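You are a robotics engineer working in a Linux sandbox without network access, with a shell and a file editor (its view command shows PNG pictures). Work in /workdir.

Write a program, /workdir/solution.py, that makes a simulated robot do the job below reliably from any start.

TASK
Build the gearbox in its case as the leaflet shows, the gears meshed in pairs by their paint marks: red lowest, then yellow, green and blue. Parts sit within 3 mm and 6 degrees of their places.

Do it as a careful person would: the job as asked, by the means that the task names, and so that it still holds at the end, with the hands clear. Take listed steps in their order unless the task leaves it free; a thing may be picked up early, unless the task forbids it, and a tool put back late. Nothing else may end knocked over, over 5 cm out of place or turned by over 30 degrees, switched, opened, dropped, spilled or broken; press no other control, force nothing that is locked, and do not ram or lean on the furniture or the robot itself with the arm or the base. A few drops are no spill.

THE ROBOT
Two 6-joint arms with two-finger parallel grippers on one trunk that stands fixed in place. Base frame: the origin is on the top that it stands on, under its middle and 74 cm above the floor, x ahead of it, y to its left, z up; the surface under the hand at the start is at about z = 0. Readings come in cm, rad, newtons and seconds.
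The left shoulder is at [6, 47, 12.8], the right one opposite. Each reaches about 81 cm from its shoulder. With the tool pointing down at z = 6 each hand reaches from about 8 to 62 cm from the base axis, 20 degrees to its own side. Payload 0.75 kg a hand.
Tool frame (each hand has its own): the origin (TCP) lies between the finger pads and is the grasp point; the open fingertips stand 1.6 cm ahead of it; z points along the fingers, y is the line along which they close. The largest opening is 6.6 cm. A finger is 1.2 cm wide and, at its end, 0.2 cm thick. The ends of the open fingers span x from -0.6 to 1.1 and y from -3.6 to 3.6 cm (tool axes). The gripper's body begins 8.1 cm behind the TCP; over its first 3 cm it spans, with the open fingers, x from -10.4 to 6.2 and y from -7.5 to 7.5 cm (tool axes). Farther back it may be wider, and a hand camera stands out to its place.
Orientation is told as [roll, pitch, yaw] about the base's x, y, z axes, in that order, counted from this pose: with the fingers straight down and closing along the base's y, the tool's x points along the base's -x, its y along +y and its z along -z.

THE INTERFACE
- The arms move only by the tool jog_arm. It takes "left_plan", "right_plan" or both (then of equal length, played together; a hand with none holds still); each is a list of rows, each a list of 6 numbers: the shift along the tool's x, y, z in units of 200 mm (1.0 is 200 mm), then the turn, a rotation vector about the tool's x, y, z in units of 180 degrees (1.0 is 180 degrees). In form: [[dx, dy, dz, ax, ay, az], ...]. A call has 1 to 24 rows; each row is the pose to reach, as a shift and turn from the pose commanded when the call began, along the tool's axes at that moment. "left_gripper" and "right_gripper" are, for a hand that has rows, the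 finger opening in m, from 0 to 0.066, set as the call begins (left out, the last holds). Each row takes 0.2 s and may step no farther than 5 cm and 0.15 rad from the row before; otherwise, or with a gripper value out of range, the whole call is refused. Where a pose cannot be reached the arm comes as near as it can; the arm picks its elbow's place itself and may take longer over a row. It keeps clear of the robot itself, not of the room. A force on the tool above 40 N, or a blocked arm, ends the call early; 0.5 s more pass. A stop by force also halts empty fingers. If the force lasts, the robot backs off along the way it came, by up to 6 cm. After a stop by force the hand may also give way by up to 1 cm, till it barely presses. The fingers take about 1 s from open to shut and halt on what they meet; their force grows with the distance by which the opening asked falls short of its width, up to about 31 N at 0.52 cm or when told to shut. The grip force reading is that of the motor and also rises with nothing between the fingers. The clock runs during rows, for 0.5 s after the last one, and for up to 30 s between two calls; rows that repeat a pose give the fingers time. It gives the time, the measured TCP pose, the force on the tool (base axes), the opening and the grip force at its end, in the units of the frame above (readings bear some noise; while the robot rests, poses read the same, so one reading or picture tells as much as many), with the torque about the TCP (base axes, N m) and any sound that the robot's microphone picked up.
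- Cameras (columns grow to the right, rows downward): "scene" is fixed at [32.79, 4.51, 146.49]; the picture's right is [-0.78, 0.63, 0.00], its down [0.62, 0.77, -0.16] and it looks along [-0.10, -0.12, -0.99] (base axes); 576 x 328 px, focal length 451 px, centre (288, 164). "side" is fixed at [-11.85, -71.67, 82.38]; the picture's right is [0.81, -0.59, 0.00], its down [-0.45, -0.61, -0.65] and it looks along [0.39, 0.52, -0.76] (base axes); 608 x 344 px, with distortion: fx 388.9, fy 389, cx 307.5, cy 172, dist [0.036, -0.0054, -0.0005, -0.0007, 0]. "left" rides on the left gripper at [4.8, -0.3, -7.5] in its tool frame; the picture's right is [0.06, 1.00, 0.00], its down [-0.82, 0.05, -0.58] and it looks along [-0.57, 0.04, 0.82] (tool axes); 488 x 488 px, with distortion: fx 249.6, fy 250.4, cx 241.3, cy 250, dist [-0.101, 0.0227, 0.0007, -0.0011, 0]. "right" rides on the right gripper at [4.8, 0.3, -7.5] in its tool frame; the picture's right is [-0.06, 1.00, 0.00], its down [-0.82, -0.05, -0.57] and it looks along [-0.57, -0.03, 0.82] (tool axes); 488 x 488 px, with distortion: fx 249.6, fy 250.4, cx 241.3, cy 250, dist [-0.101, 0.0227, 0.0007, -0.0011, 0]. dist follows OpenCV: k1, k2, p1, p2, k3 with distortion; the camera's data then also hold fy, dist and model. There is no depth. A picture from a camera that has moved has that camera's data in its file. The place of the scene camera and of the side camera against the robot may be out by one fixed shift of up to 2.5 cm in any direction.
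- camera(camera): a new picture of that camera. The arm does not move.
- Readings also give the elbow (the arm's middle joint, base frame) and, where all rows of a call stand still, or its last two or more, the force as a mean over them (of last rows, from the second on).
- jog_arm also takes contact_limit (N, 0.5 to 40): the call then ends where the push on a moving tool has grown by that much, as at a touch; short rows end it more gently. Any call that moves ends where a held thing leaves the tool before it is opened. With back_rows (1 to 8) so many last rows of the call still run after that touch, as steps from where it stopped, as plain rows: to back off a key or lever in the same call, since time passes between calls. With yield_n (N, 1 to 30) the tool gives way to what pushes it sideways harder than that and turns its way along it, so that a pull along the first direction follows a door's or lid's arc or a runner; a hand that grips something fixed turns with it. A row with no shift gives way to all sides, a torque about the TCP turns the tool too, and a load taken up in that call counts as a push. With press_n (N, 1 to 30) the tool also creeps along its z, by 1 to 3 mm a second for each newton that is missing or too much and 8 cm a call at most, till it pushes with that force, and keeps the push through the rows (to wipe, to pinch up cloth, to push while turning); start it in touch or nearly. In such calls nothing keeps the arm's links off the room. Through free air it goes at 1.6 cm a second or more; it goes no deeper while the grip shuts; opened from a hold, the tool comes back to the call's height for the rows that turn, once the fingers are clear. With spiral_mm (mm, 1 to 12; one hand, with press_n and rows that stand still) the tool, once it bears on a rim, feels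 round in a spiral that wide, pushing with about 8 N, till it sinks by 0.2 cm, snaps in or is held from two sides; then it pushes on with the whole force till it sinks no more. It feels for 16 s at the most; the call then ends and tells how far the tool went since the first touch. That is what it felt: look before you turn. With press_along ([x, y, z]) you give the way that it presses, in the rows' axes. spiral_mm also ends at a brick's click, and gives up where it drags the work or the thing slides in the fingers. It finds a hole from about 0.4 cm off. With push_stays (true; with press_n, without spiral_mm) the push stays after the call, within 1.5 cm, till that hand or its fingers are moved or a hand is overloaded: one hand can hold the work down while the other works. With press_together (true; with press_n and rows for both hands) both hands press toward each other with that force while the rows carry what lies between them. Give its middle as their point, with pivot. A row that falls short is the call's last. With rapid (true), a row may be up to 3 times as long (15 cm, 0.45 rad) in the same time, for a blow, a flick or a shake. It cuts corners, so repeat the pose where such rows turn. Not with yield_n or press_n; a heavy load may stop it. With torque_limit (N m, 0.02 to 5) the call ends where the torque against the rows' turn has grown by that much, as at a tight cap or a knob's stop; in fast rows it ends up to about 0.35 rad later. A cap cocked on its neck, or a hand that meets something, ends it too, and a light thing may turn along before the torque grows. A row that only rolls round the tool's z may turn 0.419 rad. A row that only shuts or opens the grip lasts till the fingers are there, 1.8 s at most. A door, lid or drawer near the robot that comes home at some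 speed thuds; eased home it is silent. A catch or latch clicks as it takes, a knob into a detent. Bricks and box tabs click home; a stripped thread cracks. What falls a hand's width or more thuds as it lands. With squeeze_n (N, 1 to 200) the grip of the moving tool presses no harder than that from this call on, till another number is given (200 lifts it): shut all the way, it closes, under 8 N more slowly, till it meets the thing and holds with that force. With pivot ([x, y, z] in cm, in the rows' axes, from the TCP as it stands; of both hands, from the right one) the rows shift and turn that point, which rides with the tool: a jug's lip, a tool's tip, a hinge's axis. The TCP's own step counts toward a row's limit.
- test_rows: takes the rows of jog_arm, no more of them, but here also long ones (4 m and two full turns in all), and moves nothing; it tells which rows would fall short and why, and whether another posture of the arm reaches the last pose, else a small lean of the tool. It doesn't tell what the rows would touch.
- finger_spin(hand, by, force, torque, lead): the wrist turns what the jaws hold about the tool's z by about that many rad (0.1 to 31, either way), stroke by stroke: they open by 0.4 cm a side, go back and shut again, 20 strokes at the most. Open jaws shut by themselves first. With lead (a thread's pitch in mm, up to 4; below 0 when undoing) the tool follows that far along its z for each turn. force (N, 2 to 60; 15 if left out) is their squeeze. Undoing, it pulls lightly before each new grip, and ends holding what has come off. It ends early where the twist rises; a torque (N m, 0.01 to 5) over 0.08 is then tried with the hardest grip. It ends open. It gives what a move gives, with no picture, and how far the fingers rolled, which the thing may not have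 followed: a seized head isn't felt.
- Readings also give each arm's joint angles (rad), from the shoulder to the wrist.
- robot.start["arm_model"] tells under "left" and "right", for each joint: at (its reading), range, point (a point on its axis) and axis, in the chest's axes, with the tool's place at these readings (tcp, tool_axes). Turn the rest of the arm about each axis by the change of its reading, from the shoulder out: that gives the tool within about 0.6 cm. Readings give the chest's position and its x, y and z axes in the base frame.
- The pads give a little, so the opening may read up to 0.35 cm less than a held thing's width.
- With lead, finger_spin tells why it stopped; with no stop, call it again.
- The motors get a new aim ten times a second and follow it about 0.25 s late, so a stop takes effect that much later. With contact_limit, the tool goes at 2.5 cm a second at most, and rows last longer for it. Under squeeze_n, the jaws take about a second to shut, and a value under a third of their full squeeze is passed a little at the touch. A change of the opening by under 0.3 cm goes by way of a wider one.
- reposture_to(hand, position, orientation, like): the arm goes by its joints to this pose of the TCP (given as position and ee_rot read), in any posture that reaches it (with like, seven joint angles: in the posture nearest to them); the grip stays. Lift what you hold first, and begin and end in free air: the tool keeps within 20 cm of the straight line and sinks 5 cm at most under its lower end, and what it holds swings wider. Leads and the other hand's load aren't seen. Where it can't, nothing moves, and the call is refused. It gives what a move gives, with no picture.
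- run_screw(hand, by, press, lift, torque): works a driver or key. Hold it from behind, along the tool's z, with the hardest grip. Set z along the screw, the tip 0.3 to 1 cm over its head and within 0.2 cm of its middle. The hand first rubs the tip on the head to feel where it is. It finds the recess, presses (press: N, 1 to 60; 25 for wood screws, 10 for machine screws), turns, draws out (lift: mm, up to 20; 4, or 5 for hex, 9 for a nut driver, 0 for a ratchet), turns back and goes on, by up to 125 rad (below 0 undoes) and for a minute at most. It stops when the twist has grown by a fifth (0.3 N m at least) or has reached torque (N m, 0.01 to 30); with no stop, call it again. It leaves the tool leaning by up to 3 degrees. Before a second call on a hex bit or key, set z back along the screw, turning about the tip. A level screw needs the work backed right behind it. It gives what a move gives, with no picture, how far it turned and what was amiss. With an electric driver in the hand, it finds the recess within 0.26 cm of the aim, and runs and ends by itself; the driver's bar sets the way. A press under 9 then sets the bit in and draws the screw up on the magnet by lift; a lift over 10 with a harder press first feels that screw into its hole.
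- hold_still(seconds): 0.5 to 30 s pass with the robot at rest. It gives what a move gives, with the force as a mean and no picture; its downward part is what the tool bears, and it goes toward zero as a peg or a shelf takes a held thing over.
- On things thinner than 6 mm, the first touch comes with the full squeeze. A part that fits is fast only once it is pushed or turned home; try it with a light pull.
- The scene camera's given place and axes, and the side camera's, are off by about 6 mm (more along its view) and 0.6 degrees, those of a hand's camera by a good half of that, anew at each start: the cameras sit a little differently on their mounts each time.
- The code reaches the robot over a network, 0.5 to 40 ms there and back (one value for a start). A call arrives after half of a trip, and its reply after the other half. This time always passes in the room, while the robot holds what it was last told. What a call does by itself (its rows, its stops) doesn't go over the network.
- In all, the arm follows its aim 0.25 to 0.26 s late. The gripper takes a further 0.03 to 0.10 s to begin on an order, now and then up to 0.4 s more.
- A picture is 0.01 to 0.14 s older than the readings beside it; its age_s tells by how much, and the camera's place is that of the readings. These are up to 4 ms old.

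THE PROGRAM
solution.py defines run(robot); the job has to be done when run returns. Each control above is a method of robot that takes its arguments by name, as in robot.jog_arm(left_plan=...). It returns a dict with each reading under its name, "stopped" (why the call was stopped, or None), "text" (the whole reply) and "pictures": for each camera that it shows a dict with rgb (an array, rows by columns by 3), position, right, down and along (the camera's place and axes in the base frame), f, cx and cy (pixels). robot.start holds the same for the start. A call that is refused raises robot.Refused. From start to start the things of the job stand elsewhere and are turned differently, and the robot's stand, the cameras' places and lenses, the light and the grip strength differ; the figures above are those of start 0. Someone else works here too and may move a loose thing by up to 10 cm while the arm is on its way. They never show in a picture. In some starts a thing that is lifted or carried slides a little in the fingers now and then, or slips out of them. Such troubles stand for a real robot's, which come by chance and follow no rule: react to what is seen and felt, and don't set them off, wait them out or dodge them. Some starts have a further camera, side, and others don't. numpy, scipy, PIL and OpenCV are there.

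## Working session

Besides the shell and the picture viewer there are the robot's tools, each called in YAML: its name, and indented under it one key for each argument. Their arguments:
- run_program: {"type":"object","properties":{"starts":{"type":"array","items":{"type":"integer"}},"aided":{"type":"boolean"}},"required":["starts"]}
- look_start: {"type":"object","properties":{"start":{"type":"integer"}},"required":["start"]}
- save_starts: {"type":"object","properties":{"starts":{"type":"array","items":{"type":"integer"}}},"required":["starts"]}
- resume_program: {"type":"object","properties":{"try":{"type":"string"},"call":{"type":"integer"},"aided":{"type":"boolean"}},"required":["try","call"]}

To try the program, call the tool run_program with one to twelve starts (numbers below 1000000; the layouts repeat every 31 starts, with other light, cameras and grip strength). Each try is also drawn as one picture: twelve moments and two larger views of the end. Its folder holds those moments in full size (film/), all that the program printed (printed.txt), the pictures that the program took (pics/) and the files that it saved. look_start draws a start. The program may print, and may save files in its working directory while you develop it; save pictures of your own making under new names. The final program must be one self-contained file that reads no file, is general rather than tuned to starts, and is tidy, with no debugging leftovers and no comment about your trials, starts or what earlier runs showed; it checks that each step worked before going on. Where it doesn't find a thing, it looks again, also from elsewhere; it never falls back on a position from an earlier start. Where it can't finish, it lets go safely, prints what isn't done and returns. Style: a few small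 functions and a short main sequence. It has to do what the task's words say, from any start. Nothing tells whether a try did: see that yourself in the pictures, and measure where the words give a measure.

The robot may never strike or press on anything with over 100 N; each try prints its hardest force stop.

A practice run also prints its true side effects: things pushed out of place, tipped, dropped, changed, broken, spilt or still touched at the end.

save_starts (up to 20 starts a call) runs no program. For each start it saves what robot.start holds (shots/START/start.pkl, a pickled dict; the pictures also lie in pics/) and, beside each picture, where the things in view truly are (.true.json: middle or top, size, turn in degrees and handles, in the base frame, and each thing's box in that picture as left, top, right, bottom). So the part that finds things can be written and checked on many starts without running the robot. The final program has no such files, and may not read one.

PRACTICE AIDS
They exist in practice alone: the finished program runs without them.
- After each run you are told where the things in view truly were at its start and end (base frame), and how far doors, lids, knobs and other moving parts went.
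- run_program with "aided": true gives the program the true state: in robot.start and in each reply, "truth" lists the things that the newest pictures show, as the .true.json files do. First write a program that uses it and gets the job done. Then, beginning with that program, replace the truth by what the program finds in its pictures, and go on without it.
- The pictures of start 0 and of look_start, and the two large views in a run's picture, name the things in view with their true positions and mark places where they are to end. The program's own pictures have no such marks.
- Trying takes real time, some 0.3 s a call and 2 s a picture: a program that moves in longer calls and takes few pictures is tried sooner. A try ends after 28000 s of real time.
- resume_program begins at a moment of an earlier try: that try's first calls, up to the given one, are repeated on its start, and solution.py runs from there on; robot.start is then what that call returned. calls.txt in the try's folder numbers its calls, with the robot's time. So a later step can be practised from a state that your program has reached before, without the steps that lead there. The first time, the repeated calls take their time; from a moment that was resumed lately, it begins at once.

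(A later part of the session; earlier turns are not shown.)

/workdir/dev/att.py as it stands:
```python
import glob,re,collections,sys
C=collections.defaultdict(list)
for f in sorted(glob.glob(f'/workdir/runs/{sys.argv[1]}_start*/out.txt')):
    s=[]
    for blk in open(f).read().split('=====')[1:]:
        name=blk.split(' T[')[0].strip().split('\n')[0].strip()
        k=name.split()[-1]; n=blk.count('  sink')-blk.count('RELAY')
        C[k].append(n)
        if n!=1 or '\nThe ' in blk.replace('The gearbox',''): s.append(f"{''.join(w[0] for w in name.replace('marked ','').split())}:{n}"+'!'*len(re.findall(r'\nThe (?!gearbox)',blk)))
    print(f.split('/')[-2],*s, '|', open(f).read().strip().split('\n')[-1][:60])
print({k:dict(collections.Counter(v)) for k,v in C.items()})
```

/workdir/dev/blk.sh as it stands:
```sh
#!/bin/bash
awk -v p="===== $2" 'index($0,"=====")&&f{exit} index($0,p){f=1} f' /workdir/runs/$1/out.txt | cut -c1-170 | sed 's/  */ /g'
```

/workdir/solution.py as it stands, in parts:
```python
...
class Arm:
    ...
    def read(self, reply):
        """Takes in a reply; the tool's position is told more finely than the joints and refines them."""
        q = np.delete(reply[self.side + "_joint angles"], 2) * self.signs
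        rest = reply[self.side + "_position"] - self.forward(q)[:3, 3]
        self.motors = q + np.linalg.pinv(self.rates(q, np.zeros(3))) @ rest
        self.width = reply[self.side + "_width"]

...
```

run_program:
  starts: [230,231,232,233,234,235,236,237,238,239,240,241]
  aided: true

```text
start 230: the program ran to its end; ended at 1108 s after 664 calls; force stops 0; side effects: none; picture: runs/039_start230/film.png
truly, at the start (base frame, cm): small ball bearing middle [39.2, 38.4, 0.6], turned -174.0 degrees; input shaft middle [42.5, 21.5, 7.0], turned -90.0 degrees; red marked input gear middle [34.6, 15.3, 0.9], turned 141.0 degrees; yellow marked input gear middle [28.1, 14.8, 0.9], turned -11.0 degrees; green marked input gear middle [33.5, 30.5, 0.9], turned 40.0 degrees; blue marked input gear middle [14.8, 17.9, 0.9], turned -48.0 degrees; small shaft washer middle [23.0, 42.5, 1.5], turned -67.0 degrees; large ball bearing middle [33.0, -46.8, 0.6], turned -39.0 degrees; output shaft middle [42.1, -15.0, 6.4], turned -76.0 degrees; red marked output gear middle [9.0, -21.1, 0.9], turned -35.0 degrees; yellow marked output gear middle [25.8, -29.7, 0.9], turned -152.0 degrees; green marked output gear middle [22.1, -16.8, 0.9], turned 24.0 degrees; blue marked output gear middle [21.2, -4.5, 0.9], turned 71.0 degrees; selector drum middle [43.1, 13.5, 5.1], turned -25.0 degrees; bearing plate middle [48.8, -41.0, 0.5], turned 14.0 degrees; shaft block middle [42.1, -15.0, 1.5], turned -76.0 degrees
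truly, at the end (base frame, cm): small ball bearing middle [32.0, 2.2, 4.7], turned 157.0 degrees; input shaft middle [32.0, 2.2, 8.4], turned -127.0 degrees; yellow marked input gear middle [32.0, 2.2, 7.8], turned -8.0 degrees; green marked input gear middle [32.0, 2.3, 9.5], turned -42.0 degrees; blue marked input gear middle [32.0, 2.2, 11.2], turned -42.0 degrees; small shaft washer middle [32.0, 2.3, 12.1], turned -9.0 degrees; large ball bearing middle [32.0, -2.2, 4.7], turned 30.0 degrees; output shaft middle [32.0, -2.2, 7.8], turned -60.0 degrees; red marked output gear middle [32.0, -2.2, 6.1], turned -69.0 degrees; yellow marked output gear middle [32.0, -2.2, 7.8], turned -124.0 degrees; green marked output gear middle [32.0, -2.2, 9.5], turned 36.0 degrees; blue marked output gear middle [32.0, -2.2, 11.2], turned 151.0 degrees; large shaft washer middle [32.0, -2.2, 12.1], turned -170.0 degrees; selector drum middle [37.6, 0.8, 8.2], turned -23.0 degrees; bearing plate middle [34.7, 0.0, 12.6], turned -90.0 degrees; washer rest middle [25.9, -38.1, 0.7], turned -89.0 degrees

start 231: the program ran to its end; ended at 1209 s after 699 calls; force stops 0; side effects: none; picture: runs/039_start231/film.png
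truly, at the start (base frame, cm): small ball bearing middle [57.9, 25.5, 0.6], turned -37.0 degrees; input shaft middle [49.3, 1.5, 7.0], turned -99.0 degrees; red marked input gear middle [35.2, 4.4, 0.9], turned -67.0 degrees; yellow marked input gear middle [26.5, -1.0, 0.9], turned -126.0 degrees; green marked input gear middle [37.8, 17.7, 0.9], turned 46.0 degrees; blue marked input gear middle [23.7, 16.3, 0.9], turned -68.0 degrees; small shaft washer middle [40.3, 26.3, 1.5], turned -88.0 degrees; large ball bearing middle [26.8, -56.1, 0.6], turned -45.0 degrees; output shaft middle [50.7, -32.2, 6.4], turned -97.0 degrees; red marked output gear middle [14.6, -29.0, 0.9], turned 104.0 degrees; yellow marked output gear middle [30.9, -33.8, 0.9], turned 73.0 degrees; green marked output gear middle [20.1, -15.7, 0.9], turned -49.0 degrees; blue marked output gear middle [38.8, -25.5, 0.9], turned -79.0 degrees; large shaft washer middle [37.7, -49.3, 1.5], turned -91.0 degrees; selector drum middle [36.3, 36.9, 5.1], turned -14.0 degrees; bearing plate middle [52.9, -45.2, 0.5], turned -179.0 degrees
truly, at the end (base frame, cm): small ball bearing middle [37.0, -7.8, 4.7], turned -67.0 degrees; input shaft middle [37.0, -7.8, 8.4], turned -149.0 degrees; red marked input gear middle [37.0, -7.8, 6.1], turned -44.0 degrees; yellow marked input gear middle [37.0, -7.8, 7.8], turned 169.0 degrees; green marked input gear middle [37.0, -7.8, 9.5], turned -59.0 degrees; blue marked input gear middle [37.0, -7.8, 11.2], turned -53.0 degrees; small shaft washer middle [37.0, -7.8, 12.1], turned -132.0 degrees; large ball bearing middle [37.0, -12.2, 4.7], turned 35.0 degrees; output shaft middle [37.0, -12.2, 7.8], turned -74.0 degrees; red marked output gear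 middle [37.0, -12.2, 6.1], turned 33.0 degrees; yellow marked output gear middle [37.0, -12.2, 7.8], turned 104.0 degrees; green marked output gear middle [37.0, -12.2, 9.5], turned -63.0 degrees; blue marked output gear middle [37.0, -12.2, 11.2], turned -63.0 degrees; large shaft washer middle [37.0, -12.2, 12.1], turned 0.0 degrees; selector drum middle [42.6, -9.2, 8.2], turned -20.0 degrees; bearing plate middle [39.7, -10.0, 12.6], turned -90.0 degrees

start 232: the program ran to its end; ended at 1077 s after 656 calls; force stops 0; side effects: none; picture: runs/039_start232/film.png
truly, at the start (base frame, cm): small ball bearing middle [20.8, 33.0, 0.6], turned 104.0 degrees; input shaft middle [47.5, 16.8, 7.0], turned -86.0 degrees; red marked input gear middle [29.9, 19.5, 0.9], turned -80.0 degrees; yellow marked input gear middle [37.9, 29.4, 0.9], turned 73.0 degrees; green marked input gear middle [30.5, 36.1, 0.9], turned -124.0 degrees; blue marked input gear middle [21.8, 19.4, 0.9], turned 62.0 degrees; small shaft washer middle [26.5, 44.8, 1.5], turned -56.0 degrees; large ball bearing middle [56.8, -30.5, 0.6], turned -106.0 degrees; output shaft middle [48.3, -20.5, 6.4], turned -96.0 degrees; red marked output gear middle [19.2, -27.9, 0.9], turned 57.0 degrees; yellow marked output gear middle [30.9, -17.3, 0.9], turned -77.0 degrees; green marked output gear middle [21.5, -6.6, 0.9], turned -63.0 degrees; blue marked output gear middle [48.0, -3.4, 0.9], turned -88.0 degrees; large shaft washer middle [35.2, -30.1, 1.5], turned -84.0 degrees; selector drum middle [22.8, 11.0, 5.1], turned -171.0 degrees; bearing plate middle [35.0, -43.5, 0.5], turned 4.0 degrees
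truly, at the end (base frame, cm): small ball bearing middle [37.0, 7.2, 4.7], turned 94.0 degrees; input shaft middle [37.0, 7.2, 8.4], turned -105.0 degrees; yellow marked input gear middle [37.0, 7.2, 7.8], turned 28.0 degrees; green marked input gear middle [37.0, 7.2, 9.5], turned -158.0 degrees; blue marked input gear middle [37.0, 7.2, 11.2], turned 57.0 degrees; small shaft washer middle [36.9, 7.2, 12.1], turned -10.0 degrees; large ball bearing middle [37.0, 2.8, 4.7], turned -45.0 degrees; output shaft middle [37.0, 2.8, 7.8], turned -61.0 degrees; red marked output gear middle [37.0, 2.8, 6.1], turned 12.0 degrees; yellow marked output gear middle [37.0, 2.8, 7.8], turned -78.0 degrees; green marked output gear middle [37.0, 2.8, 9.5], turned -78.0 degrees; blue marked output gear middle [37.0, 2.8, 11.2], turned -110.0 degrees; large shaft washer middle [37.0, 2.8, 12.1], turned 178.0 degrees; selector drum middle [42.6, 5.8, 8.2], turned -146.0 degrees; bearing plate middle [39.7, 5.0, 12.6], turned -90.0 degrees; washer rest middle [26.5, 44.8, 0.7], turned -56.0 degrees

start 233: the program ran to its end; ended at 1241 s after 722 calls; force stops 0; side effects: none; picture: runs/039_start233/film.png
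truly, at the start (base frame, cm): small ball bearing middle [34.7, 28.0, 0.6], turned -174.0 degrees; input shaft middle [51.3, 12.3, 7.0], turned -79.0 degrees; red marked input gear middle [31.5, 12.9, 0.9], turned -100.0 degrees; yellow marked input gear middle [17.1, 11.3, 0.9], turned -48.0 degrees; green marked input gear middle [36.8, 21.0, 0.9], turned 82.0 degrees; blue marked input gear middle [21.2, 27.0, 0.9], turned 59.0 degrees; small shaft washer middle [48.2, 42.2, 1.5], turned -93.0 degrees; large ball bearing middle [35.0, -36.4, 0.6], turned -49.0 degrees; output shaft middle [53.8, -19.9, 6.4], turned -68.0 degrees; red marked output gear middle [15.9, -20.1, 0.9], turned -58.0 degrees; yellow marked output gear middle [42.0, -27.7, 0.9], turned -145.0 degrees; green marked output gear middle [25.2, -12.2, 0.9], turned 99.0 degrees; blue marked output gear middle [42.4, -18.9, 0.9], turned 30.0 degrees; large shaft washer middle [48.0, -41.7, 1.5], turned -77.0 degrees; selector drum middle [66.7, 27.5, 5.1], turned 59.0 degrees; bearing plate middle [59.4, -34.2, 0.5], turned 104.0 degrees
truly, at the end (base frame, cm): small ball bearing middle [42.0, 2.2, 4.7], turned 157.0 degrees; input shaft middle [42.0, 2.2, 8.4], turned -107.0 degrees; red marked input gear middle [42.0, 2.2, 6.1], turned -170.0 degrees; yellow marked input gear middle [42.0, 2.2, 7.8], turned -19.0 degrees; green marked input gear middle [42.0, 2.2, 9.5], turned 83.0 degrees; blue marked input gear middle [42.0, 2.2, 11.2], turned 79.0 degrees; small shaft washer middle [42.0, 2.2, 12.1], turned 13.0 degrees; large ball bearing middle [42.0, -2.2, 4.7], turned -13.0 degrees; output shaft middle [42.0, -2.2, 7.8], turned -57.0 degrees; red marked output gear middle [42.0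, -2.2, 6.1], turned -88.0 degrees; yellow marked output gear middle [42.0, -2.2, 7.8], turned -114.0 degrees; green marked output gear middle [42.0, -2.2, 9.5], turned 90.0 degrees; blue marked output gear middle [42.0, -2.2, 11.2], turned 51.0 degrees; large shaft washer middle [42.0, -2.2, 12.1], turned 176.0 degrees; selector drum middle [47.6, 0.8, 8.2], turned 10.0 degrees; bearing plate middle [44.7, -0.1, 12.6], turned -89.0 degrees

start 234: the program ran to its end; ended at 1164 s after 697 calls; force stops 0; side effects: none; picture: runs/039_start234/film.png
truly, at the start (base frame, cm): small ball bearing middle [18.5, 54.9, 0.6], turned -176.0 degrees; input shaft middle [38.1, 21.3, 7.0], turned -92.0 degrees; red marked input gear middle [27.2, 21.2, 0.9], turned -12.0 degrees; yellow marked input gear middle [10.1, 17.1, 0.9], turned -170.0 degrees; green marked input gear middle [19.9, 35.7, 0.9], turned -101.0 degrees; blue marked input gear middle [3.2, 31.6, 0.9], turned -7.0 degrees; small shaft washer middle [27.4, 43.5, 1.5], turned -96.0 degrees; large ball bearing middle [42.0, -39.6, 0.6], turned 85.0 degrees; output shaft middle [36.9, -6.3, 6.4], turned -85.0 degrees; red marked output gear middle [14.2, -18.9, 0.9], turned 49.0 degrees; yellow marked output gear middle [27.6, -25.2, 0.9], turned -106.0 degrees; green marked output gear middle [10.3, 7.1, 0.9], turned 33.0 degrees; blue marked output gear middle [22.7, -13.5, 0.9], turned 70.0 degrees; large shaft washer middle [32.0, -33.3, 1.5], turned -115.0 degrees; selector drum middle [29.7, 27.7, 5.1], turned -55.0 degrees; bearing plate middle [44.0, -27.6, 0.5], turned -79.0 degrees
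truly, at the end (base frame, cm): small ball bearing middle [27.0, 7.2, 4.7], turned 68.0 degrees; input shaft middle [27.0, 7.3, 8.4], turned -128.0 degrees; red marked input gear middle [27.0, 7.3, 6.1], turned -90.0 degrees; yellow marked input gear middle [27.0, 7.3, 7.8], turned -162.0 degrees; green marked input gear middle [27.0, 7.3, 9.5], turned -119.0 degrees; blue marked input gear middle [27.0, 7.3, 11.2], turned 5.0 degrees; small shaft washer middle [27.0, 7.3, 12.1], turned -180.0 degrees; large ball bearing middle [27.0, 2.8, 4.7], turned 142.0 degrees; output shaft middle [27.0, 2.9, 7.8], turned -79.0 degrees; red marked output gear middle [27.0, 2.9, 6.1], turned 20.0 degrees; yellow marked output gear middle [27.0, 2.9, 7.8], turned -106.0 degrees; green marked output gear middle [27.0, 2.9, 9.5], turned -52.0 degrees; blue marked output gear middle [27.0, 2.9, 11.2], turned 90.0 degrees; large shaft washer middle [27.0, 2.9, 12.1], turned -171.0 degrees; selector drum middle [32.6, 5.8, 8.2], turned -33.0 degrees; bearing plate middle [29.7, 5.0, 12.6], turned -90.0 degrees

start 235: the program ran to its end; ended at 1188 s after 703 calls; force stops 0; side effects: none; picture: runs/039_start235/film.png
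truly, at the start (base frame, cm): small ball bearing middle [8.3, 33.3, 0.6], turned 66.0 degrees; input shaft middle [46.7, 18.5, 7.0], turned -96.0 degrees; red marked input gear middle [36.9, 11.8, 0.9], turned -45.0 degrees; yellow marked input gear middle [26.1, 9.4, 0.9], turned 118.0 degrees; green marked input gear middle [25.5, 17.8, 0.9], turned -82.0 degrees; blue marked input gear middle [16.0, 22.3, 0.9], turned 179.0 degrees; small shaft washer middle [26.4, 36.4, 1.5], turned -104.0 degrees; large ball bearing middle [18.6, -19.8, 0.6], turned -104.0 degrees; output shaft middle [46.1, -16.9, 6.4], turned -92.0 degrees; red marked output gear middle [15.7, -29.6, 0.9], turned -41.0 degrees; yellow marked output gear middle [25.9, -37.1, 0.9], turned -3.0 degrees; green marked output gear middle [23.2, -12.6, 0.9], turned 3.0 degrees; blue marked output gear middle [31.9, -23.4, 0.9], turned -22.0 degrees; large shaft washer middle [36.9, -33.8, 1.5], turned -70.0 degrees; selector drum middle [47.1, 35.4, 5.1], turned 43.0 degrees; bearing plate middle [50.5, -43.0, 0.5], turned -162.0 degrees
truly, at the end (base frame, cm): small ball bearing middle [37.0, -2.8, 4.7], turned -126.0 degrees; input shaft middle [37.0, -2.7, 8.4], turned -123.0 degrees; red marked input gear middle [37.0, -2.7, 6.1], turned -64.0 degrees; yellow marked input gear middle [37.0, -2.7, 7.8], turned 121.0 degrees; green marked input gear middle [37.0, -2.7, 9.5], turned -72.0 degrees; blue marked input gear middle [37.0, -2.7, 11.2], turned -159.0 degrees; small shaft washer middle [37.0, -2.7, 12.1], turned -2.0 degrees; large ball bearing middle [37.0, -7.2, 4.7], turned -83.0 degrees; output shaft middle [37.0, -7.1, 7.8], turned -78.0 degrees; red marked output gear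 middle [37.0, -7.1, 6.1], turned -111.0 degrees; yellow marked output gear middle [37.0, -7.1, 7.8], turned 23.0 degrees; green marked output gear middle [37.0, -7.1, 9.5], turned 47.0 degrees; blue marked output gear middle [37.1, -7.1, 11.2], turned 0.0 degrees; large shaft washer middle [37.0, -7.1, 12.1], turned -1.0 degrees; selector drum middle [42.6, -4.2, 8.2], turned 15.0 degrees; bearing plate middle [39.7, -5.0, 12.6], turned -91.0 degrees

start 236: the program ran to its end; ended at 1141 s after 668 calls; force stops 0; side effects: none; picture: runs/039_start236/film.png
truly, at the start (base frame, cm): small ball bearing middle [12.6, 15.7, 0.6], turned 20.0 degrees; input shaft middle [40.0, 21.8, 7.0], turned -127.0 degrees; red marked input gear middle [39.5, 11.7, 0.9], turned -84.0 degrees; yellow marked input gear middle [19.3, 3.4, 0.9], turned 3.0 degrees; green marked input gear middle [23.6, 24.7, 0.9], turned 120.0 degrees; blue marked input gear middle [14.8, 29.2, 0.9], turned 38.0 degrees; small shaft washer middle [31.5, 37.1, 1.5], turned -126.0 degrees; large ball bearing middle [35.7, -29.7, 0.6], turned -176.0 degrees; output shaft middle [39.0, -18.8, 6.4], turned -108.0 degrees; red marked output gear middle [12.0, -28.6, 0.9], turned 150.0 degrees; yellow marked output gear middle [55.1, -31.7, 0.9], turned -105.0 degrees; green marked output gear middle [22.4, -21.7, 0.9], turned -107.0 degrees; blue marked output gear middle [44.5, -30.8, 0.9], turned 114.0 degrees; large shaft washer middle [27.6, -39.9, 1.5], turned -79.0 degrees; selector drum middle [53.5, 31.7, 5.1], turned 66.0 degrees; bearing plate middle [15.5, -9.0, 0.5], turned 18.0 degrees
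truly, at the end (base frame, cm): small ball bearing middle [32.0, 2.2, 4.7], turned 30.0 degrees; input shaft middle [32.0, 2.2, 8.4], turned -158.0 degrees; red marked input gear middle [32.0, 2.2, 6.1], turned -44.0 degrees; yellow marked input gear middle [32.0, 2.2, 7.8], turned -69.0 degrees; blue marked input gear middle [32.0, 2.2, 11.2], turned 43.0 degrees; small shaft washer middle [32.0, 2.2, 12.1], turned -9.0 degrees; large ball bearing middle [32.0, -2.2, 4.7], turned -127.0 degrees; output shaft middle [32.0, -2.2, 7.8], turned -88.0 degrees; red marked output gear middle [32.0, -2.2, 6.1], turned 71.0 degrees; yellow marked output gear middle [32.0, -2.2, 7.8], turned -61.0 degrees; green marked output gear middle [32.0, -2.2, 9.5], turned -101.0 degrees; blue marked output gear middle [32.0, -2.2, 11.2], turned 172.0 degrees; large shaft washer middle [32.0, -2.2, 12.1], turned -171.0 degrees; selector drum middle [37.6, 0.8, 8.2], turned 48.0 degrees; bearing plate middle [34.7, 0.0, 12.6], turned -90.0 degrees; washer rest middle [27.6, -39.9, 0.7], turned -79.0 degrees

start 237: the program ran to its end; ended at 1278 s after 774 calls; force stops 0; side effects: none; picture: runs/039_start237/film.png
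truly, at the start (base frame, cm): small ball bearing middle [69.9, 27.8, 0.6], turned 67.0 degrees; input shaft middle [50.9, 15.3, 7.0], turned -91.0 degrees; red marked input gear middle [34.9, 15.0, 0.9], turned -82.0 degrees; yellow marked input gear middle [23.2, 12.6, 0.9], turned -55.0 degrees; green marked input gear middle [42.5, 30.1, 0.9], turned -108.0 degrees; blue marked input gear middle [32.1, 25.8, 0.9], turned 90.0 degrees; small shaft washer middle [42.2, 43.1, 1.5], turned -110.0 degrees; large ball bearing middle [50.5, -22.6, 0.6], turned -99.0 degrees; output shaft middle [50.2, -14.4, 6.4], turned -112.0 degrees; red marked output gear middle [16.1, -20.7, 0.9], turned -120.0 degrees; yellow marked output gear middle [48.5, -30.7, 0.9], turned 79.0 degrees; green marked output gear middle [31.6, -12.2, 0.9], turned -31.0 degrees; blue marked output gear middle [36.7, -21.4, 0.9], turned 12.0 degrees; large shaft washer middle [33.1, -36.7, 1.5], turned -85.0 degrees; selector drum middle [59.5, 25.9, 5.1], turned 7.0 degrees; bearing plate middle [57.1, -40.7, 0.5], turned -92.0 degrees
truly, at the end (base frame, cm): input shaft middle [42.1, 2.2, 8.4], turned -109.0 degrees; red marked input gear middle [42.0, 2.2, 6.1], turned -89.0 degrees; yellow marked input gear middle [42.1, 2.2, 7.8], turned -28.0 degrees; green marked input gear middle [42.1, 2.3, 9.5], turned -94.0 degrees; blue marked input gear middle [42.1, 2.3, 11.2], turned 86.0 degrees; small shaft washer middle [42.1, 2.3, 12.1], turned -4.0 degrees; large ball bearing middle [42.0, -2.2, 4.7], turned -80.0 degrees; output shaft middle [42.1, -2.1, 7.8], turned -96.0 degrees; red marked output gear middle [42.0, -2.2, 6.1], turned -162.0 degrees; yellow marked output gear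 middle [42.1, -2.1, 7.8], turned 108.0 degrees; green marked output gear middle [42.1, -2.1, 9.5], turned 36.0 degrees; blue marked output gear middle [42.1, -2.1, 11.2], turned 20.0 degrees; large shaft washer middle [42.1, -2.1, 12.1], turned 179.0 degrees; selector drum middle [47.6, 0.8, 8.2], turned -6.0 degrees; bearing plate middle [44.8, 0.0, 12.6], turned -90.0 degrees; washer rest middle [33.1, -36.7, 0.7], turned -85.0 degrees

start 238: the program ran to its end; ended at 1124 s after 662 calls; force stops 0; side effects: none; picture: runs/039_start238/film.png
truly, at the start (base frame, cm): small ball bearing middle [33.8, 46.4, 0.6], turned 30.0 degrees; input shaft middle [27.8, 27.7, 7.0], turned -96.0 degrees; red marked input gear middle [25.6, 16.5, 0.9], turned -63.0 degrees; yellow marked input gear middle [15.2, 18.2, 0.9], turned -66.0 degrees; green marked input gear middle [19.9, 32.8, 0.9], turned 91.0 degrees; blue marked input gear middle [4.9, 29.7, 0.9], turned 146.0 degrees; small shaft washer middle [20.7, 40.0, 1.5], turned -103.0 degrees; large ball bearing middle [19.8, -39.4, 0.6], turned -9.0 degrees; output shaft middle [39.6, -15.6, 6.4], turned -66.0 degrees; red marked output gear middle [9.8, -29.4, 0.9], turned -71.0 degrees; yellow marked output gear middle [19.6, -18.7, 0.9], turned -77.0 degrees; green marked output gear middle [21.0, -29.4, 0.9], turned 29.0 degrees; blue marked output gear middle [28.6, -20.8, 0.9], turned -21.0 degrees; large shaft washer middle [28.6, -31.2, 1.5], turned -87.0 degrees; selector drum middle [53.0, 27.8, 5.1], turned 9.0 degrees; bearing plate middle [41.8, -34.8, 0.5], turned -146.0 degrees
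truly, at the end (base frame, cm): small ball bearing middle [27.0, 2.2, 4.7], turned -43.0 degrees; input shaft middle [27.0, 2.2, 8.4], turned -144.0 degrees; red marked input gear middle [27.0, 2.2, 6.1], turned -62.0 degrees; yellow marked input gear middle [27.0, 2.2, 7.8], turned -67.0 degrees; green marked input gear middle [27.0, 2.2, 9.5], turned 67.0 degrees; blue marked input gear middle [27.0, 2.2, 11.2], turned -47.0 degrees; small shaft washer middle [27.0, 2.2, 12.1], turned -20.0 degrees; large ball bearing middle [27.0, -2.2, 4.7], turned 50.0 degrees; output shaft middle [27.0, -2.2, 7.8], turned -48.0 degrees; red marked output gear middle [27.0, -2.2, 6.1], turned 132.0 degrees; yellow marked output gear middle [27.0, -2.2, 7.8], turned -64.0 degrees; green marked output gear middle [27.0, -2.2, 9.5], turned 104.0 degrees; blue marked output gear middle [27.0, -2.2, 11.2], turned 5.0 degrees; large shaft washer middle [27.0, -2.2, 12.1], turned -1.0 degrees; selector drum middle [32.6, 0.8, 8.2], turned -159.0 degrees; bearing plate middle [29.7, 0.0, 12.6], turned -91.0 degrees

start 239: the program ran to its end; ended at 1122 s after 665 calls; force stops 0; side effects: none; picture: runs/039_start239/film.png
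truly, at the start (base frame, cm): small ball bearing middle [29.7, 24.3, 0.6], turned 53.0 degrees; input shaft middle [53.0, 10.9, 7.0], turned -71.0 degrees; red marked input gear middle [43.2, 19.0, 0.9], turned 130.0 degrees; yellow marked input gear middle [29.3, 13.6, 0.9], turned 105.0 degrees; green marked input gear middle [38.3, 31.5, 0.9], turned 97.0 degrees; blue marked input gear middle [14.5, 14.0, 0.9], turned 170.0 degrees; small shaft washer middle [45.9, 40.7, 1.5], turned -67.0 degrees; large ball bearing middle [33.6, -22.9, 0.6], turned -152.0 degrees; output shaft middle [53.3, -15.8, 6.4], turned -94.0 degrees; red marked output gear middle [17.1, -18.6, 0.9], turned 84.0 degrees; yellow marked output gear middle [49.3, -27.2, 0.9], turned -156.0 degrees; green marked output gear middle [31.2, -2.0, 0.9], turned 48.0 degrees; blue marked output gear middle [41.4, -15.8, 0.9], turned -115.0 degrees; large shaft washer middle [43.7, -41.2, 1.5], turned -105.0 degrees; selector drum middle [32.9, 48.6, 5.1], turned 36.0 degrees; bearing plate middle [55.4, -37.1, 0.5], turned 96.0 degrees
truly, at the end (base frame, cm): small ball bearing middle [42.0, 2.2, 4.7], turned 33.0 degrees; input shaft middle [42.0, 2.2, 8.4], turned -94.0 degrees; red marked input gear middle [42.0, 2.2, 6.1], turned 109.0 degrees; yellow marked input gear middle [42.0, 2.2, 7.8], turned 115.0 degrees; green marked input gear middle [42.0, 2.2, 9.5], turned 95.0 degrees; blue marked input gear middle [42.0, 2.2, 11.2], turned -157.0 degrees; small shaft washer middle [42.0, 2.2, 12.1], turned 9.0 degrees; large ball bearing middle [42.0, -2.2, 4.7], turned -134.0 degrees; output shaft middle [42.0, -2.2, 7.8], turned -72.0 degrees; red marked output gear middle [42.0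, -2.2, 6.1], turned 47.0 degrees; yellow marked output gear middle [42.0, -2.2, 7.8], turned -117.0 degrees; green marked output gear middle [42.0, -2.2, 9.5], turned 127.0 degrees; blue marked output gear middle [42.0, -2.2, 11.2], turned -114.0 degrees; large shaft washer middle [42.0, -2.2, 12.1], turned 180.0 degrees; selector drum middle [47.6, 0.8, 8.2], turned 8.0 degrees; bearing plate middle [44.7, 0.0, 12.6], turned -90.0 degrees

start 240: the program ran to its end; ended at 1128 s after 672 calls; force stops 0; side effects: none; picture: runs/039_start240/film.png
truly, at the start (base frame, cm): small ball bearing middle [17.0, 29.4, 0.6], turned 92.0 degrees; input shaft middle [53.6, 21.9, 7.0], turned -68.0 degrees; red marked input gear middle [41.4, 12.6, 0.9], turned -164.0 degrees; yellow marked input gear middle [31.0, 24.0, 0.9], turned 107.0 degrees; green marked input gear middle [41.7, 30.5, 0.9], turned -66.0 degrees; blue marked input gear middle [39.4, 22.9, 0.9], turned -176.0 degrees; small shaft washer middle [33.6, 38.5, 1.5], turned -122.0 degrees; large ball bearing middle [27.6, -11.2, 0.6], turned -178.0 degrees; output shaft middle [49.8, -17.9, 6.4], turned -93.0 degrees; red marked output gear middle [20.3, -34.6, 0.9], turned 165.0 degrees; yellow marked output gear middle [28.7, -29.5, 0.9], turned -96.0 degrees; green marked output gear middle [42.6, -26.7, 0.9], turned -86.0 degrees; blue marked output gear middle [35.2, -17.2, 0.9], turned 105.0 degrees; large shaft washer middle [44.6, -41.9, 1.5], turned -118.0 degrees; selector drum middle [61.2, 29.3, 5.1], turned -90.0 degrees; bearing plate middle [56.8, -34.7, 0.5], turned 136.0 degrees
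truly, at the end (base frame, cm): small ball bearing middle [42.0, 2.2, 4.7], turned 82.0 degrees; input shaft middle [42.0, 2.2, 8.4], turned -103.0 degrees; red marked input gear middle [42.0, 2.2, 6.1], turned -145.0 degrees; yellow marked input gear middle [42.0, 2.2, 7.8], turned 102.0 degrees; green marked input gear middle [42.0, 2.2, 9.5], turned -91.0 degrees; blue marked input gear middle [42.0, 2.2, 11.2], turned 177.0 degrees; small shaft washer middle [42.0, 2.2, 12.1], turned 1.0 degrees; large ball bearing middle [42.0, -2.2, 4.7], turned -179.0 degrees; output shaft middle [42.0, -2.2, 7.8], turned -78.0 degrees; red marked output gear middle [42.0, -2.2, 6.1], turned 37.0 degrees; yellow marked output gear middle [42.0, -2.2, 7.8], turned -91.0 degrees; green marked output gear middle [42.0, -2.2, 9.5], turned -64.0 degrees; blue marked output gear middle [42.0, -2.2, 11.2], turned 108.0 degrees; large shaft washer middle [42.0, -2.2, 12.1], turned 176.0 degrees; selector drum middle [47.6, 0.8, 8.2], turned 159.0 degrees; bearing plate middle [44.7, 0.0, 12.6], turned -90.0 degrees

start 241: the program ran to its end; ended at 1675 s after 963 calls; force stops 0; side effects: none; picture: runs/039_start241/film.png
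truly, at the start (base frame, cm): small ball bearing middle [13.8, 32.9, 0.6], turned -111.0 degrees; input shaft middle [57.3, 20.9, 7.0], turned -75.0 degrees; red marked input gear middle [42.0, 17.2, 0.9], turned 17.0 degrees; yellow marked input gear middle [29.9, 24.1, 0.9], turned -26.0 degrees; green marked input gear middle [42.6, 26.4, 0.9], turned -78.0 degrees; blue marked input gear middle [34.3, 33.8, 0.9], turned -13.0 degrees; small shaft washer middle [41.9, 42.7, 1.5], turned -81.0 degrees; large ball bearing middle [28.8, -10.0, 0.6], turned 125.0 degrees; output shaft middle [53.3, -20.0, 6.4], turned -103.0 degrees; red marked output gear middle [29.3, -37.5, 0.9], turned -114.0 degrees; yellow marked output gear middle [40.0, -25.9, 0.9], turned -68.0 degrees; green marked output gear middle [27.3, -24.4, 0.9], turned -61.0 degrees; blue marked output gear middle [41.0, -17.5, 0.9], turned 21.0 degrees; large shaft washer middle [50.6, -30.1, 1.5], turned -94.0 degrees; selector drum middle [67.2, 29.2, 1.9], turned -106.0 degrees; bearing plate middle [50.3, -49.5, 0.5], turned -128.0 degrees
truly, at the end (base frame, cm): small ball bearing middle [42.0, 2.2, 4.7], turned 37.0 degrees; input shaft middle [42.0, 2.3, 8.4], turned -104.0 degrees; red marked input gear middle [42.0, 2.3, 6.1], turned 6.0 degrees; yellow marked input gear middle [42.0, 2.3, 7.8], turned -17.0 degrees; green marked input gear middle [42.0, 2.3, 9.5], turned -102.0 degrees; blue marked input gear middle [42.0, 2.3, 11.2], turned -14.0 degrees; small shaft washer middle [42.0, 2.3, 12.1], turned 13.0 degrees; large ball bearing middle [42.0, -2.2, 4.7], turned -173.0 degrees; output shaft middle [42.0, -2.1, 7.8], turned -73.0 degrees; red marked output gear middle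 [42.0, -2.1, 6.1], turned -100.0 degrees; yellow marked output gear middle [42.1, -2.1, 7.8], turned -44.0 degrees; green marked output gear middle [42.1, -2.1, 9.5], turned -68.0 degrees; blue marked output gear middle [42.1, -2.1, 11.2], turned 18.0 degrees; large shaft washer middle [42.0, -2.1, 12.1], turned -171.0 degrees; selector drum middle [47.6, 0.8, 8.2], turned -70.0 degrees; bearing plate middle [44.7, 0.0, 12.6], turned -90.0 degrees
```

```bash
cd /workdir/dev; python3 att.py 039; grep -h "^The \|^Stopped" /workdir/runs/039_start*/out.txt | sort | uniq -c; grep -H "^The " /workdir/runs/039_start*/out.txt | grep -v built; grep -h "DONE rig" /workdir/runs/039_start23[02]/out.txt;  grep -h "DONE gig" /workdir/runs/039_start236/out.txt; grep -h "DONE sbb" /workdir/runs/039_start237/out.txt
```

```text
039_start230 | The gearbox is built.
039_start231 lbb:0! | The gearbox is built.
039_start232 | The gearbox is built.
039_start233 | The gearbox is built.
039_start234 yog:2 | The gearbox is built.
039_start235 | The gearbox is built.
039_start236 | The gearbox is built.
039_start237 gig:1! gog:1! big:1! | The gearbox is built.
039_start238 | The gearbox is built.
039_start239 | The gearbox is built.
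039_start240 | The gearbox is built.
039_start241 is:2 ssw:2! sd:1! | The gearbox is built.
{'bearing': {1: 23, 0: 1}, 'shaft': {1: 23, 2: 1}, 'gear': {1: 95, 2: 1}, 'washer': {1: 23, 2: 1}, 'drum': {1: 12}, 'plate': {1: 12}}
      1 The blue marked input gear: the left arm was stopped (stopped in row 10 (left hand): the held thing left the tool; the commanded pose is now the measured one).
     12 The gearbox is built.
      1 The green marked input gear: it is not in the fingers as it should be.
      1 The green marked output gear: it is no longer to be seen where it was.
      1 The large ball bearing: the right arm was stopped (stopped in row 3 (right hand): the held thing left the tool; the commanded pose is now the measured one).
      1 The selector drum: it is no longer to be seen where it was.
      1 The small shaft washer: the left hand does not reach.
/workdir/runs/039_start231/out.txt:The large ball bearing: the right arm was stopped (stopped in row 3 (right hand): the held thing left the tool; the commanded pose is now the measured one).
/workdir/runs/039_start237/out.txt:The green marked input gear: it is not in the fingers as it should be.
/workdir/runs/039_start237/out.txt:The green marked output gear: it is no longer to be seen where it was.
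/workdir/runs/039_start237/out.txt:The blue marked input gear: the left arm was stopped (stopped in row 10 (left hand): the held thing left the tool; the commanded pose is now the measured one).
/workdir/runs/039_start241/out.txt:The small shaft washer: the left hand does not reach.
/workdir/runs/039_start241/out.txt:The selector drum: it is no longer to be seen where it was.
[273 439s] DONE rig T[32.0, 2.2, 6.1] tilt 0 z[5.2, 6.9]
[274 436s] DONE rig T[37.0, 7.2, 6.1] tilt 0 z[5.2, 6.9]
[425 719s] DONE gig T[32.0, 2.3, 9.5] tilt 0 z[8.6, 10.3]
[134 218s] DONE sbb T[42.0, 2.2, 4.7] tilt 0 z[4.1, 5.2]
```

View /workdir/runs/039_start234/film.png

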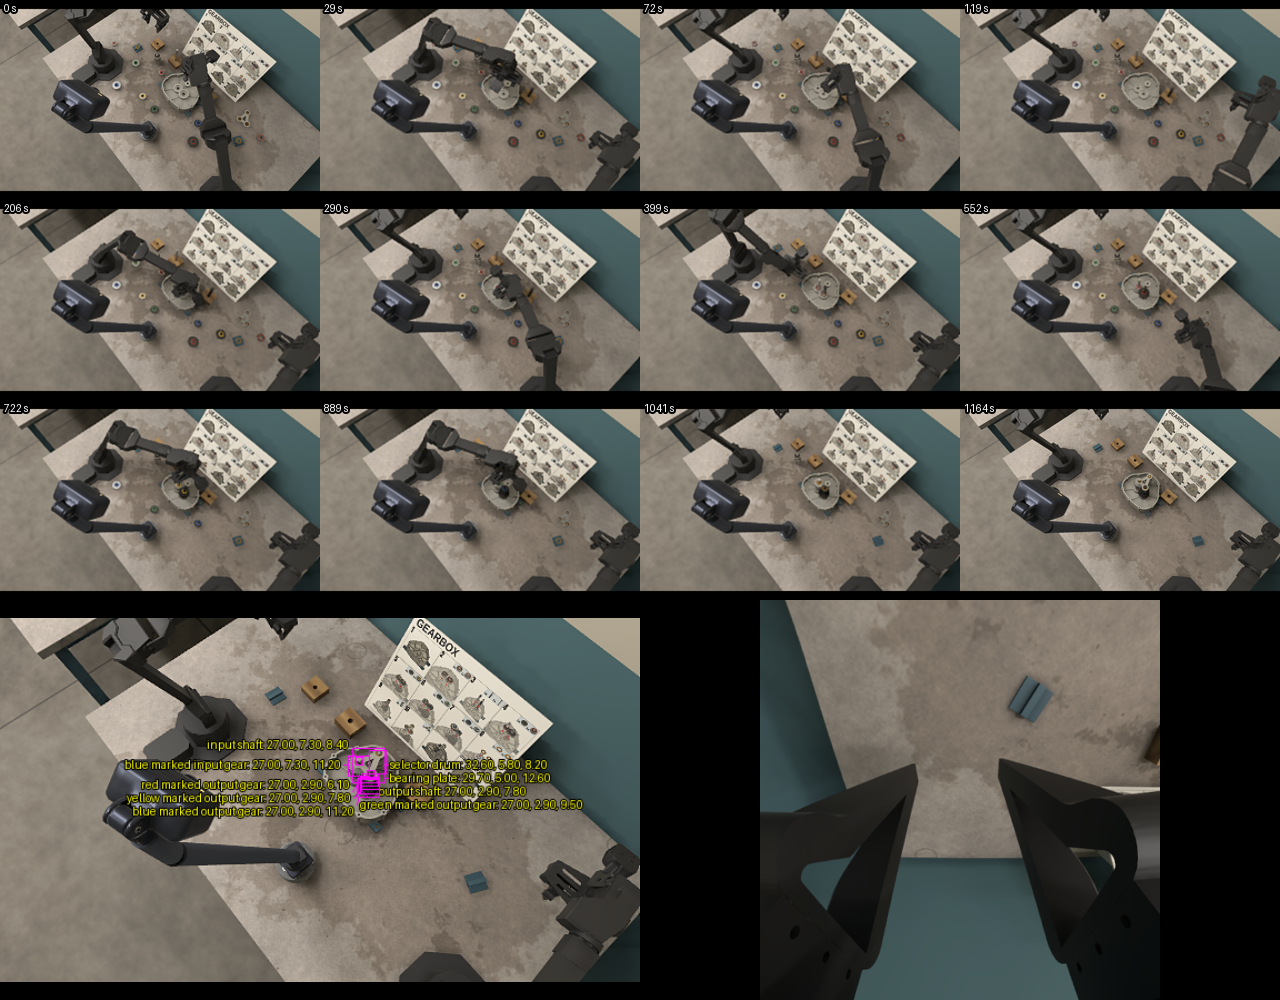

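```bash
cd /workdir/dev; ./blk.sh 039_start241 "small shaft washer" | cut -c1-190; ./blk.sh 039_start241 "selector drum" | grep -v "see " | cut -c1-190
```

```text
[552 921s] ===== small shaft washer T[41.9, 42.7, 1.5] tilt 0 z[1.4, 1.6]
[552 921s] plan left lean 0.3 roll -2.5 cost 2.7 home
 see hover 0.96 [-0.06 0.03 -0.13] 
[558 932s] settle 2 [0.13 0.02 0.14] T[41.9, 42.7, 1.5] tilt 0 z[1.4, 1.6]
 see hover 0.94 [-0.01 0.01 0.03] 
[561 935s] settle 1 [-0.04 -0. 0.1 ] T[41.9, 42.7, 1.5] tilt 0 z[1.4, 1.6]
 see hover 0.93 [0.02 0.01 0. ] 
[565 940s] closed 2.58 T[41.9, 42.8, 1.5] tilt 0 z[1.4, 1.6]
 see hover 0.9 [0.01 0.03 0.1 ] 
 see hover 0.91 [-0.01 0. 0.26] [-0. 0.11 0. ]
 see hover 0.91 [-0. -0. 0.25] [-0.02 0.11 0. ]
 see hover 0.9 [ 0.03 0.03 -0. ] 
 see fit 0.87 [ 0. -0.01 0.04] 
 see fit 0.89 [-0.06 -0.02 0.44] [0. 0.18 0. ]
 see fit 0.89 [-0.07 -0.03 0.46] [0.01 0.19 0. ]
 see fit 0.87 [ 0.01 -0. 0. ] 
The small shaft washer: the left hand does not reach.
[570 948s] closed 2.58 T[42.3, 2.2, 16.8] tilt 2 z[16.6, 17.0]
[574 957s] settle 1 [-0.02 -0.04 -0.02] T[28.1, 12.5, 0.8] tilt 10 z[0.5, 1.2]
[579 966s] sink [1.88 1.77 1.77 1.77] T[28.2, 12.5, 0.5] tilt 10 z[0.2, 0.9]
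[581 969s] plan left lean 0.4 roll -2.5 cost 2.1 home
 see hover 0.89 [0.15 0. 0.05] 
[586 975s] settle 1 [-0.01 0.23 0.01] T[28.2, 12.6, 0.1] tilt 0 z[0.0, 0.2]
 see hover 0.68 [ 0. 0.03 -0.08] 
[589 978s] settle 1 [ 0.1 -0.06 -0.02] T[28.2, 12.6, 0.1] tilt 0 z[0.0, 0.2]
 see hover 0.7 [-0.03 0.01 0.23] 
[593 983s] closed 2.55 T[28.3, 12.5, 0.2] tilt 1 z[0.0, 0.3]
 see hover 0.8 [ 0.01 0.02 -0.27] 
 see hover 0.8 [ 0.02 0.02 -0.26] [-0. 0.03 0. ]
 see hover 0.8 [ 0.02 0.02 -0.27] [-0. 0.02 0. ]
 see hover 0.78 [-0.02 0.01 -0. ] 
 see fit 0.86 [ 0.01 0.03 -0.12] 
 see fit 0.87 [ 0.02 0.02 -0.04] [0.01 0.13 0. ]
 see fit 0.87 [0.02 0.02 0.04] [0. 0.18 0. ]
 see fit 0.86 [0.02 0.04 0. ] 
[600 996s] settle 2 [-0.02 -0.08 -0.04] T[42.0, 2.1, 16.0] tilt 1 z[15.9, 16.1]
[613 1022s] sink [3.46 3.5 3.27 2.92 2.85 2.82 2.58 2.43 1.48 0.42 0.17 0.17] T[42.1, 2.2, 12.1] tilt 0 z[12.0, 12.2]
 see fit 0.7 [-0.01 0.05 0. ] 
[616 1024s] DONE ssw T[42.0, 2.2, 12.1] tilt 0 z[12.0, 12.2]
[650 1083s] ===== selector drum T[67.2, 29.2, 1.9] tilt 90 z[-0.4, 4.1]
[650 1083s] plan left lean -0.6 roll -1.0 cost 7.1 home
The selector drum: it is no longer to be seen where it was.
[679 1129s] find sd at [ 36.86 -10.95 0. ] 7 0.33 [30.23 -9.37 1.9 ] [0.83 0.55 0. ] T[67.2, 29.2, 1.9] tilt 90 z[-0.4, 4.1]
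[701 1172s] find sd at [33.92 -6.91 1.9 ] 7 0.35 [28.89 -4.64 1.9 ] [0.95 0.32 0. ] T[67.2, 29.2, 1.9] tilt 90 z[-0.4, 4.1]
[725 1221s] find sd at [43.44 0.31 4. ] 7 0.27 [41.52 -8. 1.9 ] [0.34 0.94 0. ] T[67.2, 29.2, 1.9] tilt 90 z[-0.4, 4.1]
[807 1353s] find sd at [ 50.75 -48.5 2. ] 7 0.28 [ 44.4 -48.96 1.9 ] [0.97 0.23 0. ] T[67.2, 29.2, 1.9] tilt 90 z[-0.4, 4.1]
[830 1398s] find sd at [63.5 30.25 2. ] 7 0.72 [72.44 28.32 1.9 ] [-0.96 0.28 0. ] T[67.2, 29.2, 1.9] tilt 90 z[-0.4, 4.1]
[830 1398s] stock; off: [('sd', array([72.44, 28.32, 1.9 ]))]
[834 1418s] drum [72.44 28.32 1.9 ] [-0.96 0.28 0. ] False T[67.2, 29.2, 1.9] tilt 90 z[-0.4, 4.1]
[834 1418s] plan left lean 0.9 roll -0.5 cost 4.4 RELAY
[839 1430s] settle 1 [-0.04 -0.18 0.08] T[67.2, 29.2, 1.9] tilt 90 z[-0.4, 4.1]
[842 1434s] settle 1 [-0.06 0. 0.02] T[67.2, 29.2, 1.9] tilt 90 z[-0.4, 4.1]
[844 1436s] closed 3.74 T[67.2, 29.2, 1.9] tilt 90 z[-0.4, 4.1]
[850 1454s] settle 1 [-0.11 0.07 0.29] T[18.7, -18.5, 2.7] tilt 95 z[0.1, 5.4]
[856 1465s] sink [2.36 2. 1.8 1.6 1.48] T[18.9, -18.6, 1.9] tilt 90 z[-0.3, 4.1]
[881 1499s] find sd at [ 18.53 -16.06 0. ] 7 0.74 [ 21.56 -23.41 1.9 ] [-0.4 0.92 0. ] T[18.8, -18.7, 1.9] tilt 90 z[-0.4, 4.1]
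[889 1532s] drum [ 17.4 -13.77 1.9 ] [ 0.4 -0.92 -0. ] True T[18.8, -18.7, 1.9] tilt 90 z[-0.4, 4.1]
[889 1532s] plan right lean 0.9 roll 1.7 cost 9.1 home
[895 1549s] settle 2 [0.12 0.02 0.05] T[18.8, -18.7, 1.9] tilt 90 z[-0.4, 4.1]
[899 1555s] settle 2 [-0.01 -0.01 -0.12] T[18.8, -18.7, 1.9] tilt 90 z[-0.4, 4.1]
[901 1557s] closed 3.71 T[18.9, -18.6, 1.9] tilt 90 z[-0.4, 4.1]
[912 1582s] settle 4 [ 0.05 -0.1 -0.15] T[47.6, 0.8, 10.7] tilt 1 z[5.6, 15.9]
[920 1598s] sink [1.96 1.85 1.54 1.14 0.85 0.02 0.03] T[47.5, 0.8, 8.2] tilt 1 z[3.1, 13.4]
[924 1603s] DONE sd T[47.6, 0.8, 8.2] tilt 0 z[3.1, 13.3]
```

```bash
cd /workdir/dev; cat > final.py <<'E'
import glob, ast, re, collections
text = '\n\n\n'.join(open(f).read().strip('\n') for f in sorted(glob.glob('/workdir/dev/src/*.py'))) + '\n'
open('/workdir/solution.py', 'w').write(text)
tree = ast.parse(text)
names = collections.Counter(re.findall(r'\w+', text))
defs = [n.name for n in ast.walk(tree) if isinstance(n, (ast.FunctionDef, ast.ClassDef))]
defs += [t.id for n in tree.body if isinstance(n, ast.Assign) for x in n.targets for t in ast.walk(x) if isinstance(t, ast.Name)]
loads = collections.Counter([n.id for n in ast.walk(tree) if isinstance(n, ast.Name) and isinstance(n.ctx, ast.Load)] + [n.attr for n in ast.walk(tree) if isinstance(n, ast.Attribute) and isinstance(n.ctx, ast.Load)])
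print('unused', [d for d in defs if not loads[d]])
print('attrs never read', {n.attr for n in ast.walk(tree) if isinstance(n, ast.Attribute) and isinstance(n.ctx, ast.Store) and not loads[n.attr]})
for f in ast.walk(tree):
    if isinstance(f, ast.FunctionDef):
        st = {n.id for n in ast.walk(f) if isinstance(n, ast.Name) and isinstance(n.ctx, ast.Store)} | {a.arg for a in f.args.args}
        ld = {n.id for n in ast.walk(f) if isinstance(n, ast.Name) and isinstance(n.ctx, ast.Load)}
        if st - ld - {'_', 'self'}: print(f.name, st - ld)
print(len(text.splitlines()), 'lines; longest', max(map(len, text.splitlines())), '; over 120:', sum(len(l) > 120 for l in text.splitlines()), 'over 130:', sum(len(l) > 130 for l in text.splitlines()))
print(sorted([(f.end_lineno - f.lineno + 1, f.name) for f in ast.walk(tree) if isinstance(f, ast.FunctionDef)])[-8:], sum(isinstance(f, ast.FunctionDef) for f in ast.walk(tree)))
E
python3 final.py; awk 'length>125 {print FILENAME": "FNR": "length}' src/*.py
```

```text
unused ['run', '__post_init__']
attrs never read set()
1438 lines; longest 143 ; over 120: 28 over 130: 2
[(17, 'search_outline'), (20, 'install'), (20, 'travel'), (21, 'best_pose'), (21, 'pick'), (22, 'best_move'), (26, 'calibrate'), (26, 'fit')] 147
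src/30_view.py: 94: 130
src/40_case.py: 71: 130
src/50_parts.py: 68: 128
src/50_parts.py: 80: 130
src/50_parts.py: 96: 132
src/50_parts.py: 146: 127
src/50_parts.py: 161: 129
src/70_bench.py: 65: 143
src/70_bench.py: 70: 127
src/80_work.py: 76: 126
src/80_work.py: 95: 129
src/80_work.py: 148: 127
```

```bash
cd /workdir/dev; awk 'length>120 {print FILENAME":"FNR":"$0}' src/*.py
```

```text
src/20_arm.py:47:                         np.arccos(np.clip(wrist[..., 2, 2], -1, 1)), np.arctan2(wrist[..., 2, 1], -wrist[..., 2, 0])], -1)
src/30_view.py:94:        super().__init__(view, view.tool, np.vstack([polyline(corners, 0.01), polyline(corners[::-1] * [1, -1, 1], 0.01)]), reach)
src/30_view.py:106:    return np.array([np.roll(image, tuple(np.rint(-radius * spoke[:2]).astype(int)), (0, 1)) for spoke in spokes(count)])
src/40_case.py:71:    return adopt(robust_fit(misfit, np.concatenate([np.zeros(3)] + [np.r_[arm.offsets, arm.mount_error] for arm in arms]), scale))
src/45_faces.py:118:    grooves = [middle + 0.42 * np.clip(2 * wave(2 * angles), -1, 1) for middle, wave in ((3.95, np.sin), (6.55, np.cos))]
src/50_parts.py:39:        return np.vstack([[x, y, z] + radius * np.vstack([spokes(8), spokes(4) / 3]) for x, y, top, radius in self.solids
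src/50_parts.py:68:    return Part(f"{colour} marked {on.name.split()[0]} gear", on.axis, radius, 1.4, 0.8, on.seat + on.height, 5.2 + 1.7 * level,
src/50_parts.py:80:GEAR_PAIRS = [[gear(colour, level, SHAFTS[0], 16 + 3 * level, 0.895, 1), gear(colour, level, SHAFTS[1], 28 - 3 * level, 0.96, -1)]
src/50_parts.py:96:EMPTY_BLOCKS = [Part("empty block", None, 0, 2.6, 0, 0, 0, [ring("light", -1, 0.55, 2.6, 0.7, sign=-1)], [], np.pi, BLOCK, sure=0.8)
src/50_parts.py:127:        fits = [appraise(view, part, place, reach) for view in witnesses(views, place + part.height * Z + 1.5 * spokes(12))]
src/50_parts.py:142:            likeness, pose = best_pose(showing, [part.badge], shift(place), shifts, [0.9 * X, 0.9 * Y], place + badge, 150)
src/50_parts.py:146:                likeness, found = best_pose(showing, faces, guess, [0.05 * X, 0.05 * Y, 0.2 * Z], turns, mark, 60 + part.tries)
src/50_parts.py:161:    finds = [(row, *find) for row, part in enumerate(parts) for find in finds_laid_out(views, part) if find[0] > part.sure - 0.1]
src/50_parts.py:175:    finds = [find for find in finds if norm(taken - apply(find[1], part.height * Z), axis=1).min() > 1 + part.height / 6]
src/60_plan.py:19:    for x0, x1, half, z in ((-3.4, 2.6, 7.7, -8.1), (-1.6, 1.7, 1.0, -7.1), (3.9, 6.3, 1.3, -6.9), (-10.6, -6, 2.3, -9.4)):
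src/60_plan.py:20:        points += itertools.product(np.linspace(x0, x1, int(x1 - x0) + 1), np.linspace(-half, half, int(2 * half) + 1), [z])
src/70_bench.py:50:        """Pictures of targets, each at its own yaw, by the arm that is nearest to the place and as far as it gets there."""
src/70_bench.py:65:    rough = search_outline(scene, polyline(np.insert([*RIM, RIM[0]], 2, RIM_TOP, 1), 0.3), [35, 0], 40, 0.3, np.arange(-np.pi, np.pi, 0.08))[1]
src/70_bench.py:70:            bench.go(arm, viewpoint(arm, middle, distance, bench.obstacles(), heading(middle - arm.shoulder) + roll, spread=2))
src/70_bench.py:174:        moves.append(Move(cost.min(), arm, lean, grips[grip] @ pinches[lean], place, goal @ ends[end] @ inv(grips[grip])))
src/80_work.py:10:    """Corrects a part's pose across the line of sight and, from its apparent size, along it; also gives its likeness."""
src/80_work.py:16:    likeness, found = best_pose([view], part.faces, pose, shifts, turns, mark, tries=500 if tilt or part is DRUM else 300)
src/80_work.py:76:    return norm(errors, axis=1).max() + part.radius * norm(pose[:2, 2]) * (part in BEARINGS) < 0.5 and norm(pose[:2, 2]) < 0.1
src/80_work.py:81:    found = measure(view, part, goal) if part in BEARINGS else best_pose([view], part.faces[:1], goal, [0.2 * X, 0.2 * Y])
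src/80_work.py:95:    arm.part, arm.held = part, shift(PINCH) @ twist(np.r_[0, 0, 0, held[1, 2] * np.cross(Y, held[:3, 2])]) @ shift(-PINCH) @ held
src/80_work.py:148:    """Slides a bearing that has tipped into its pocket toward its low side; tells whether it is in far enough to be let go."""
src/80_work.py:179:    for _ in range(1 if part in WASHERS else 10 if part.height > 5 else 5):  # a washer that caught may have pivoted unseen
src/80_work.py:263:        print(f"Stopped, as {trouble}. Not built in:", ", ".join(part.name for part in PARTS if part not in bench.built))
```

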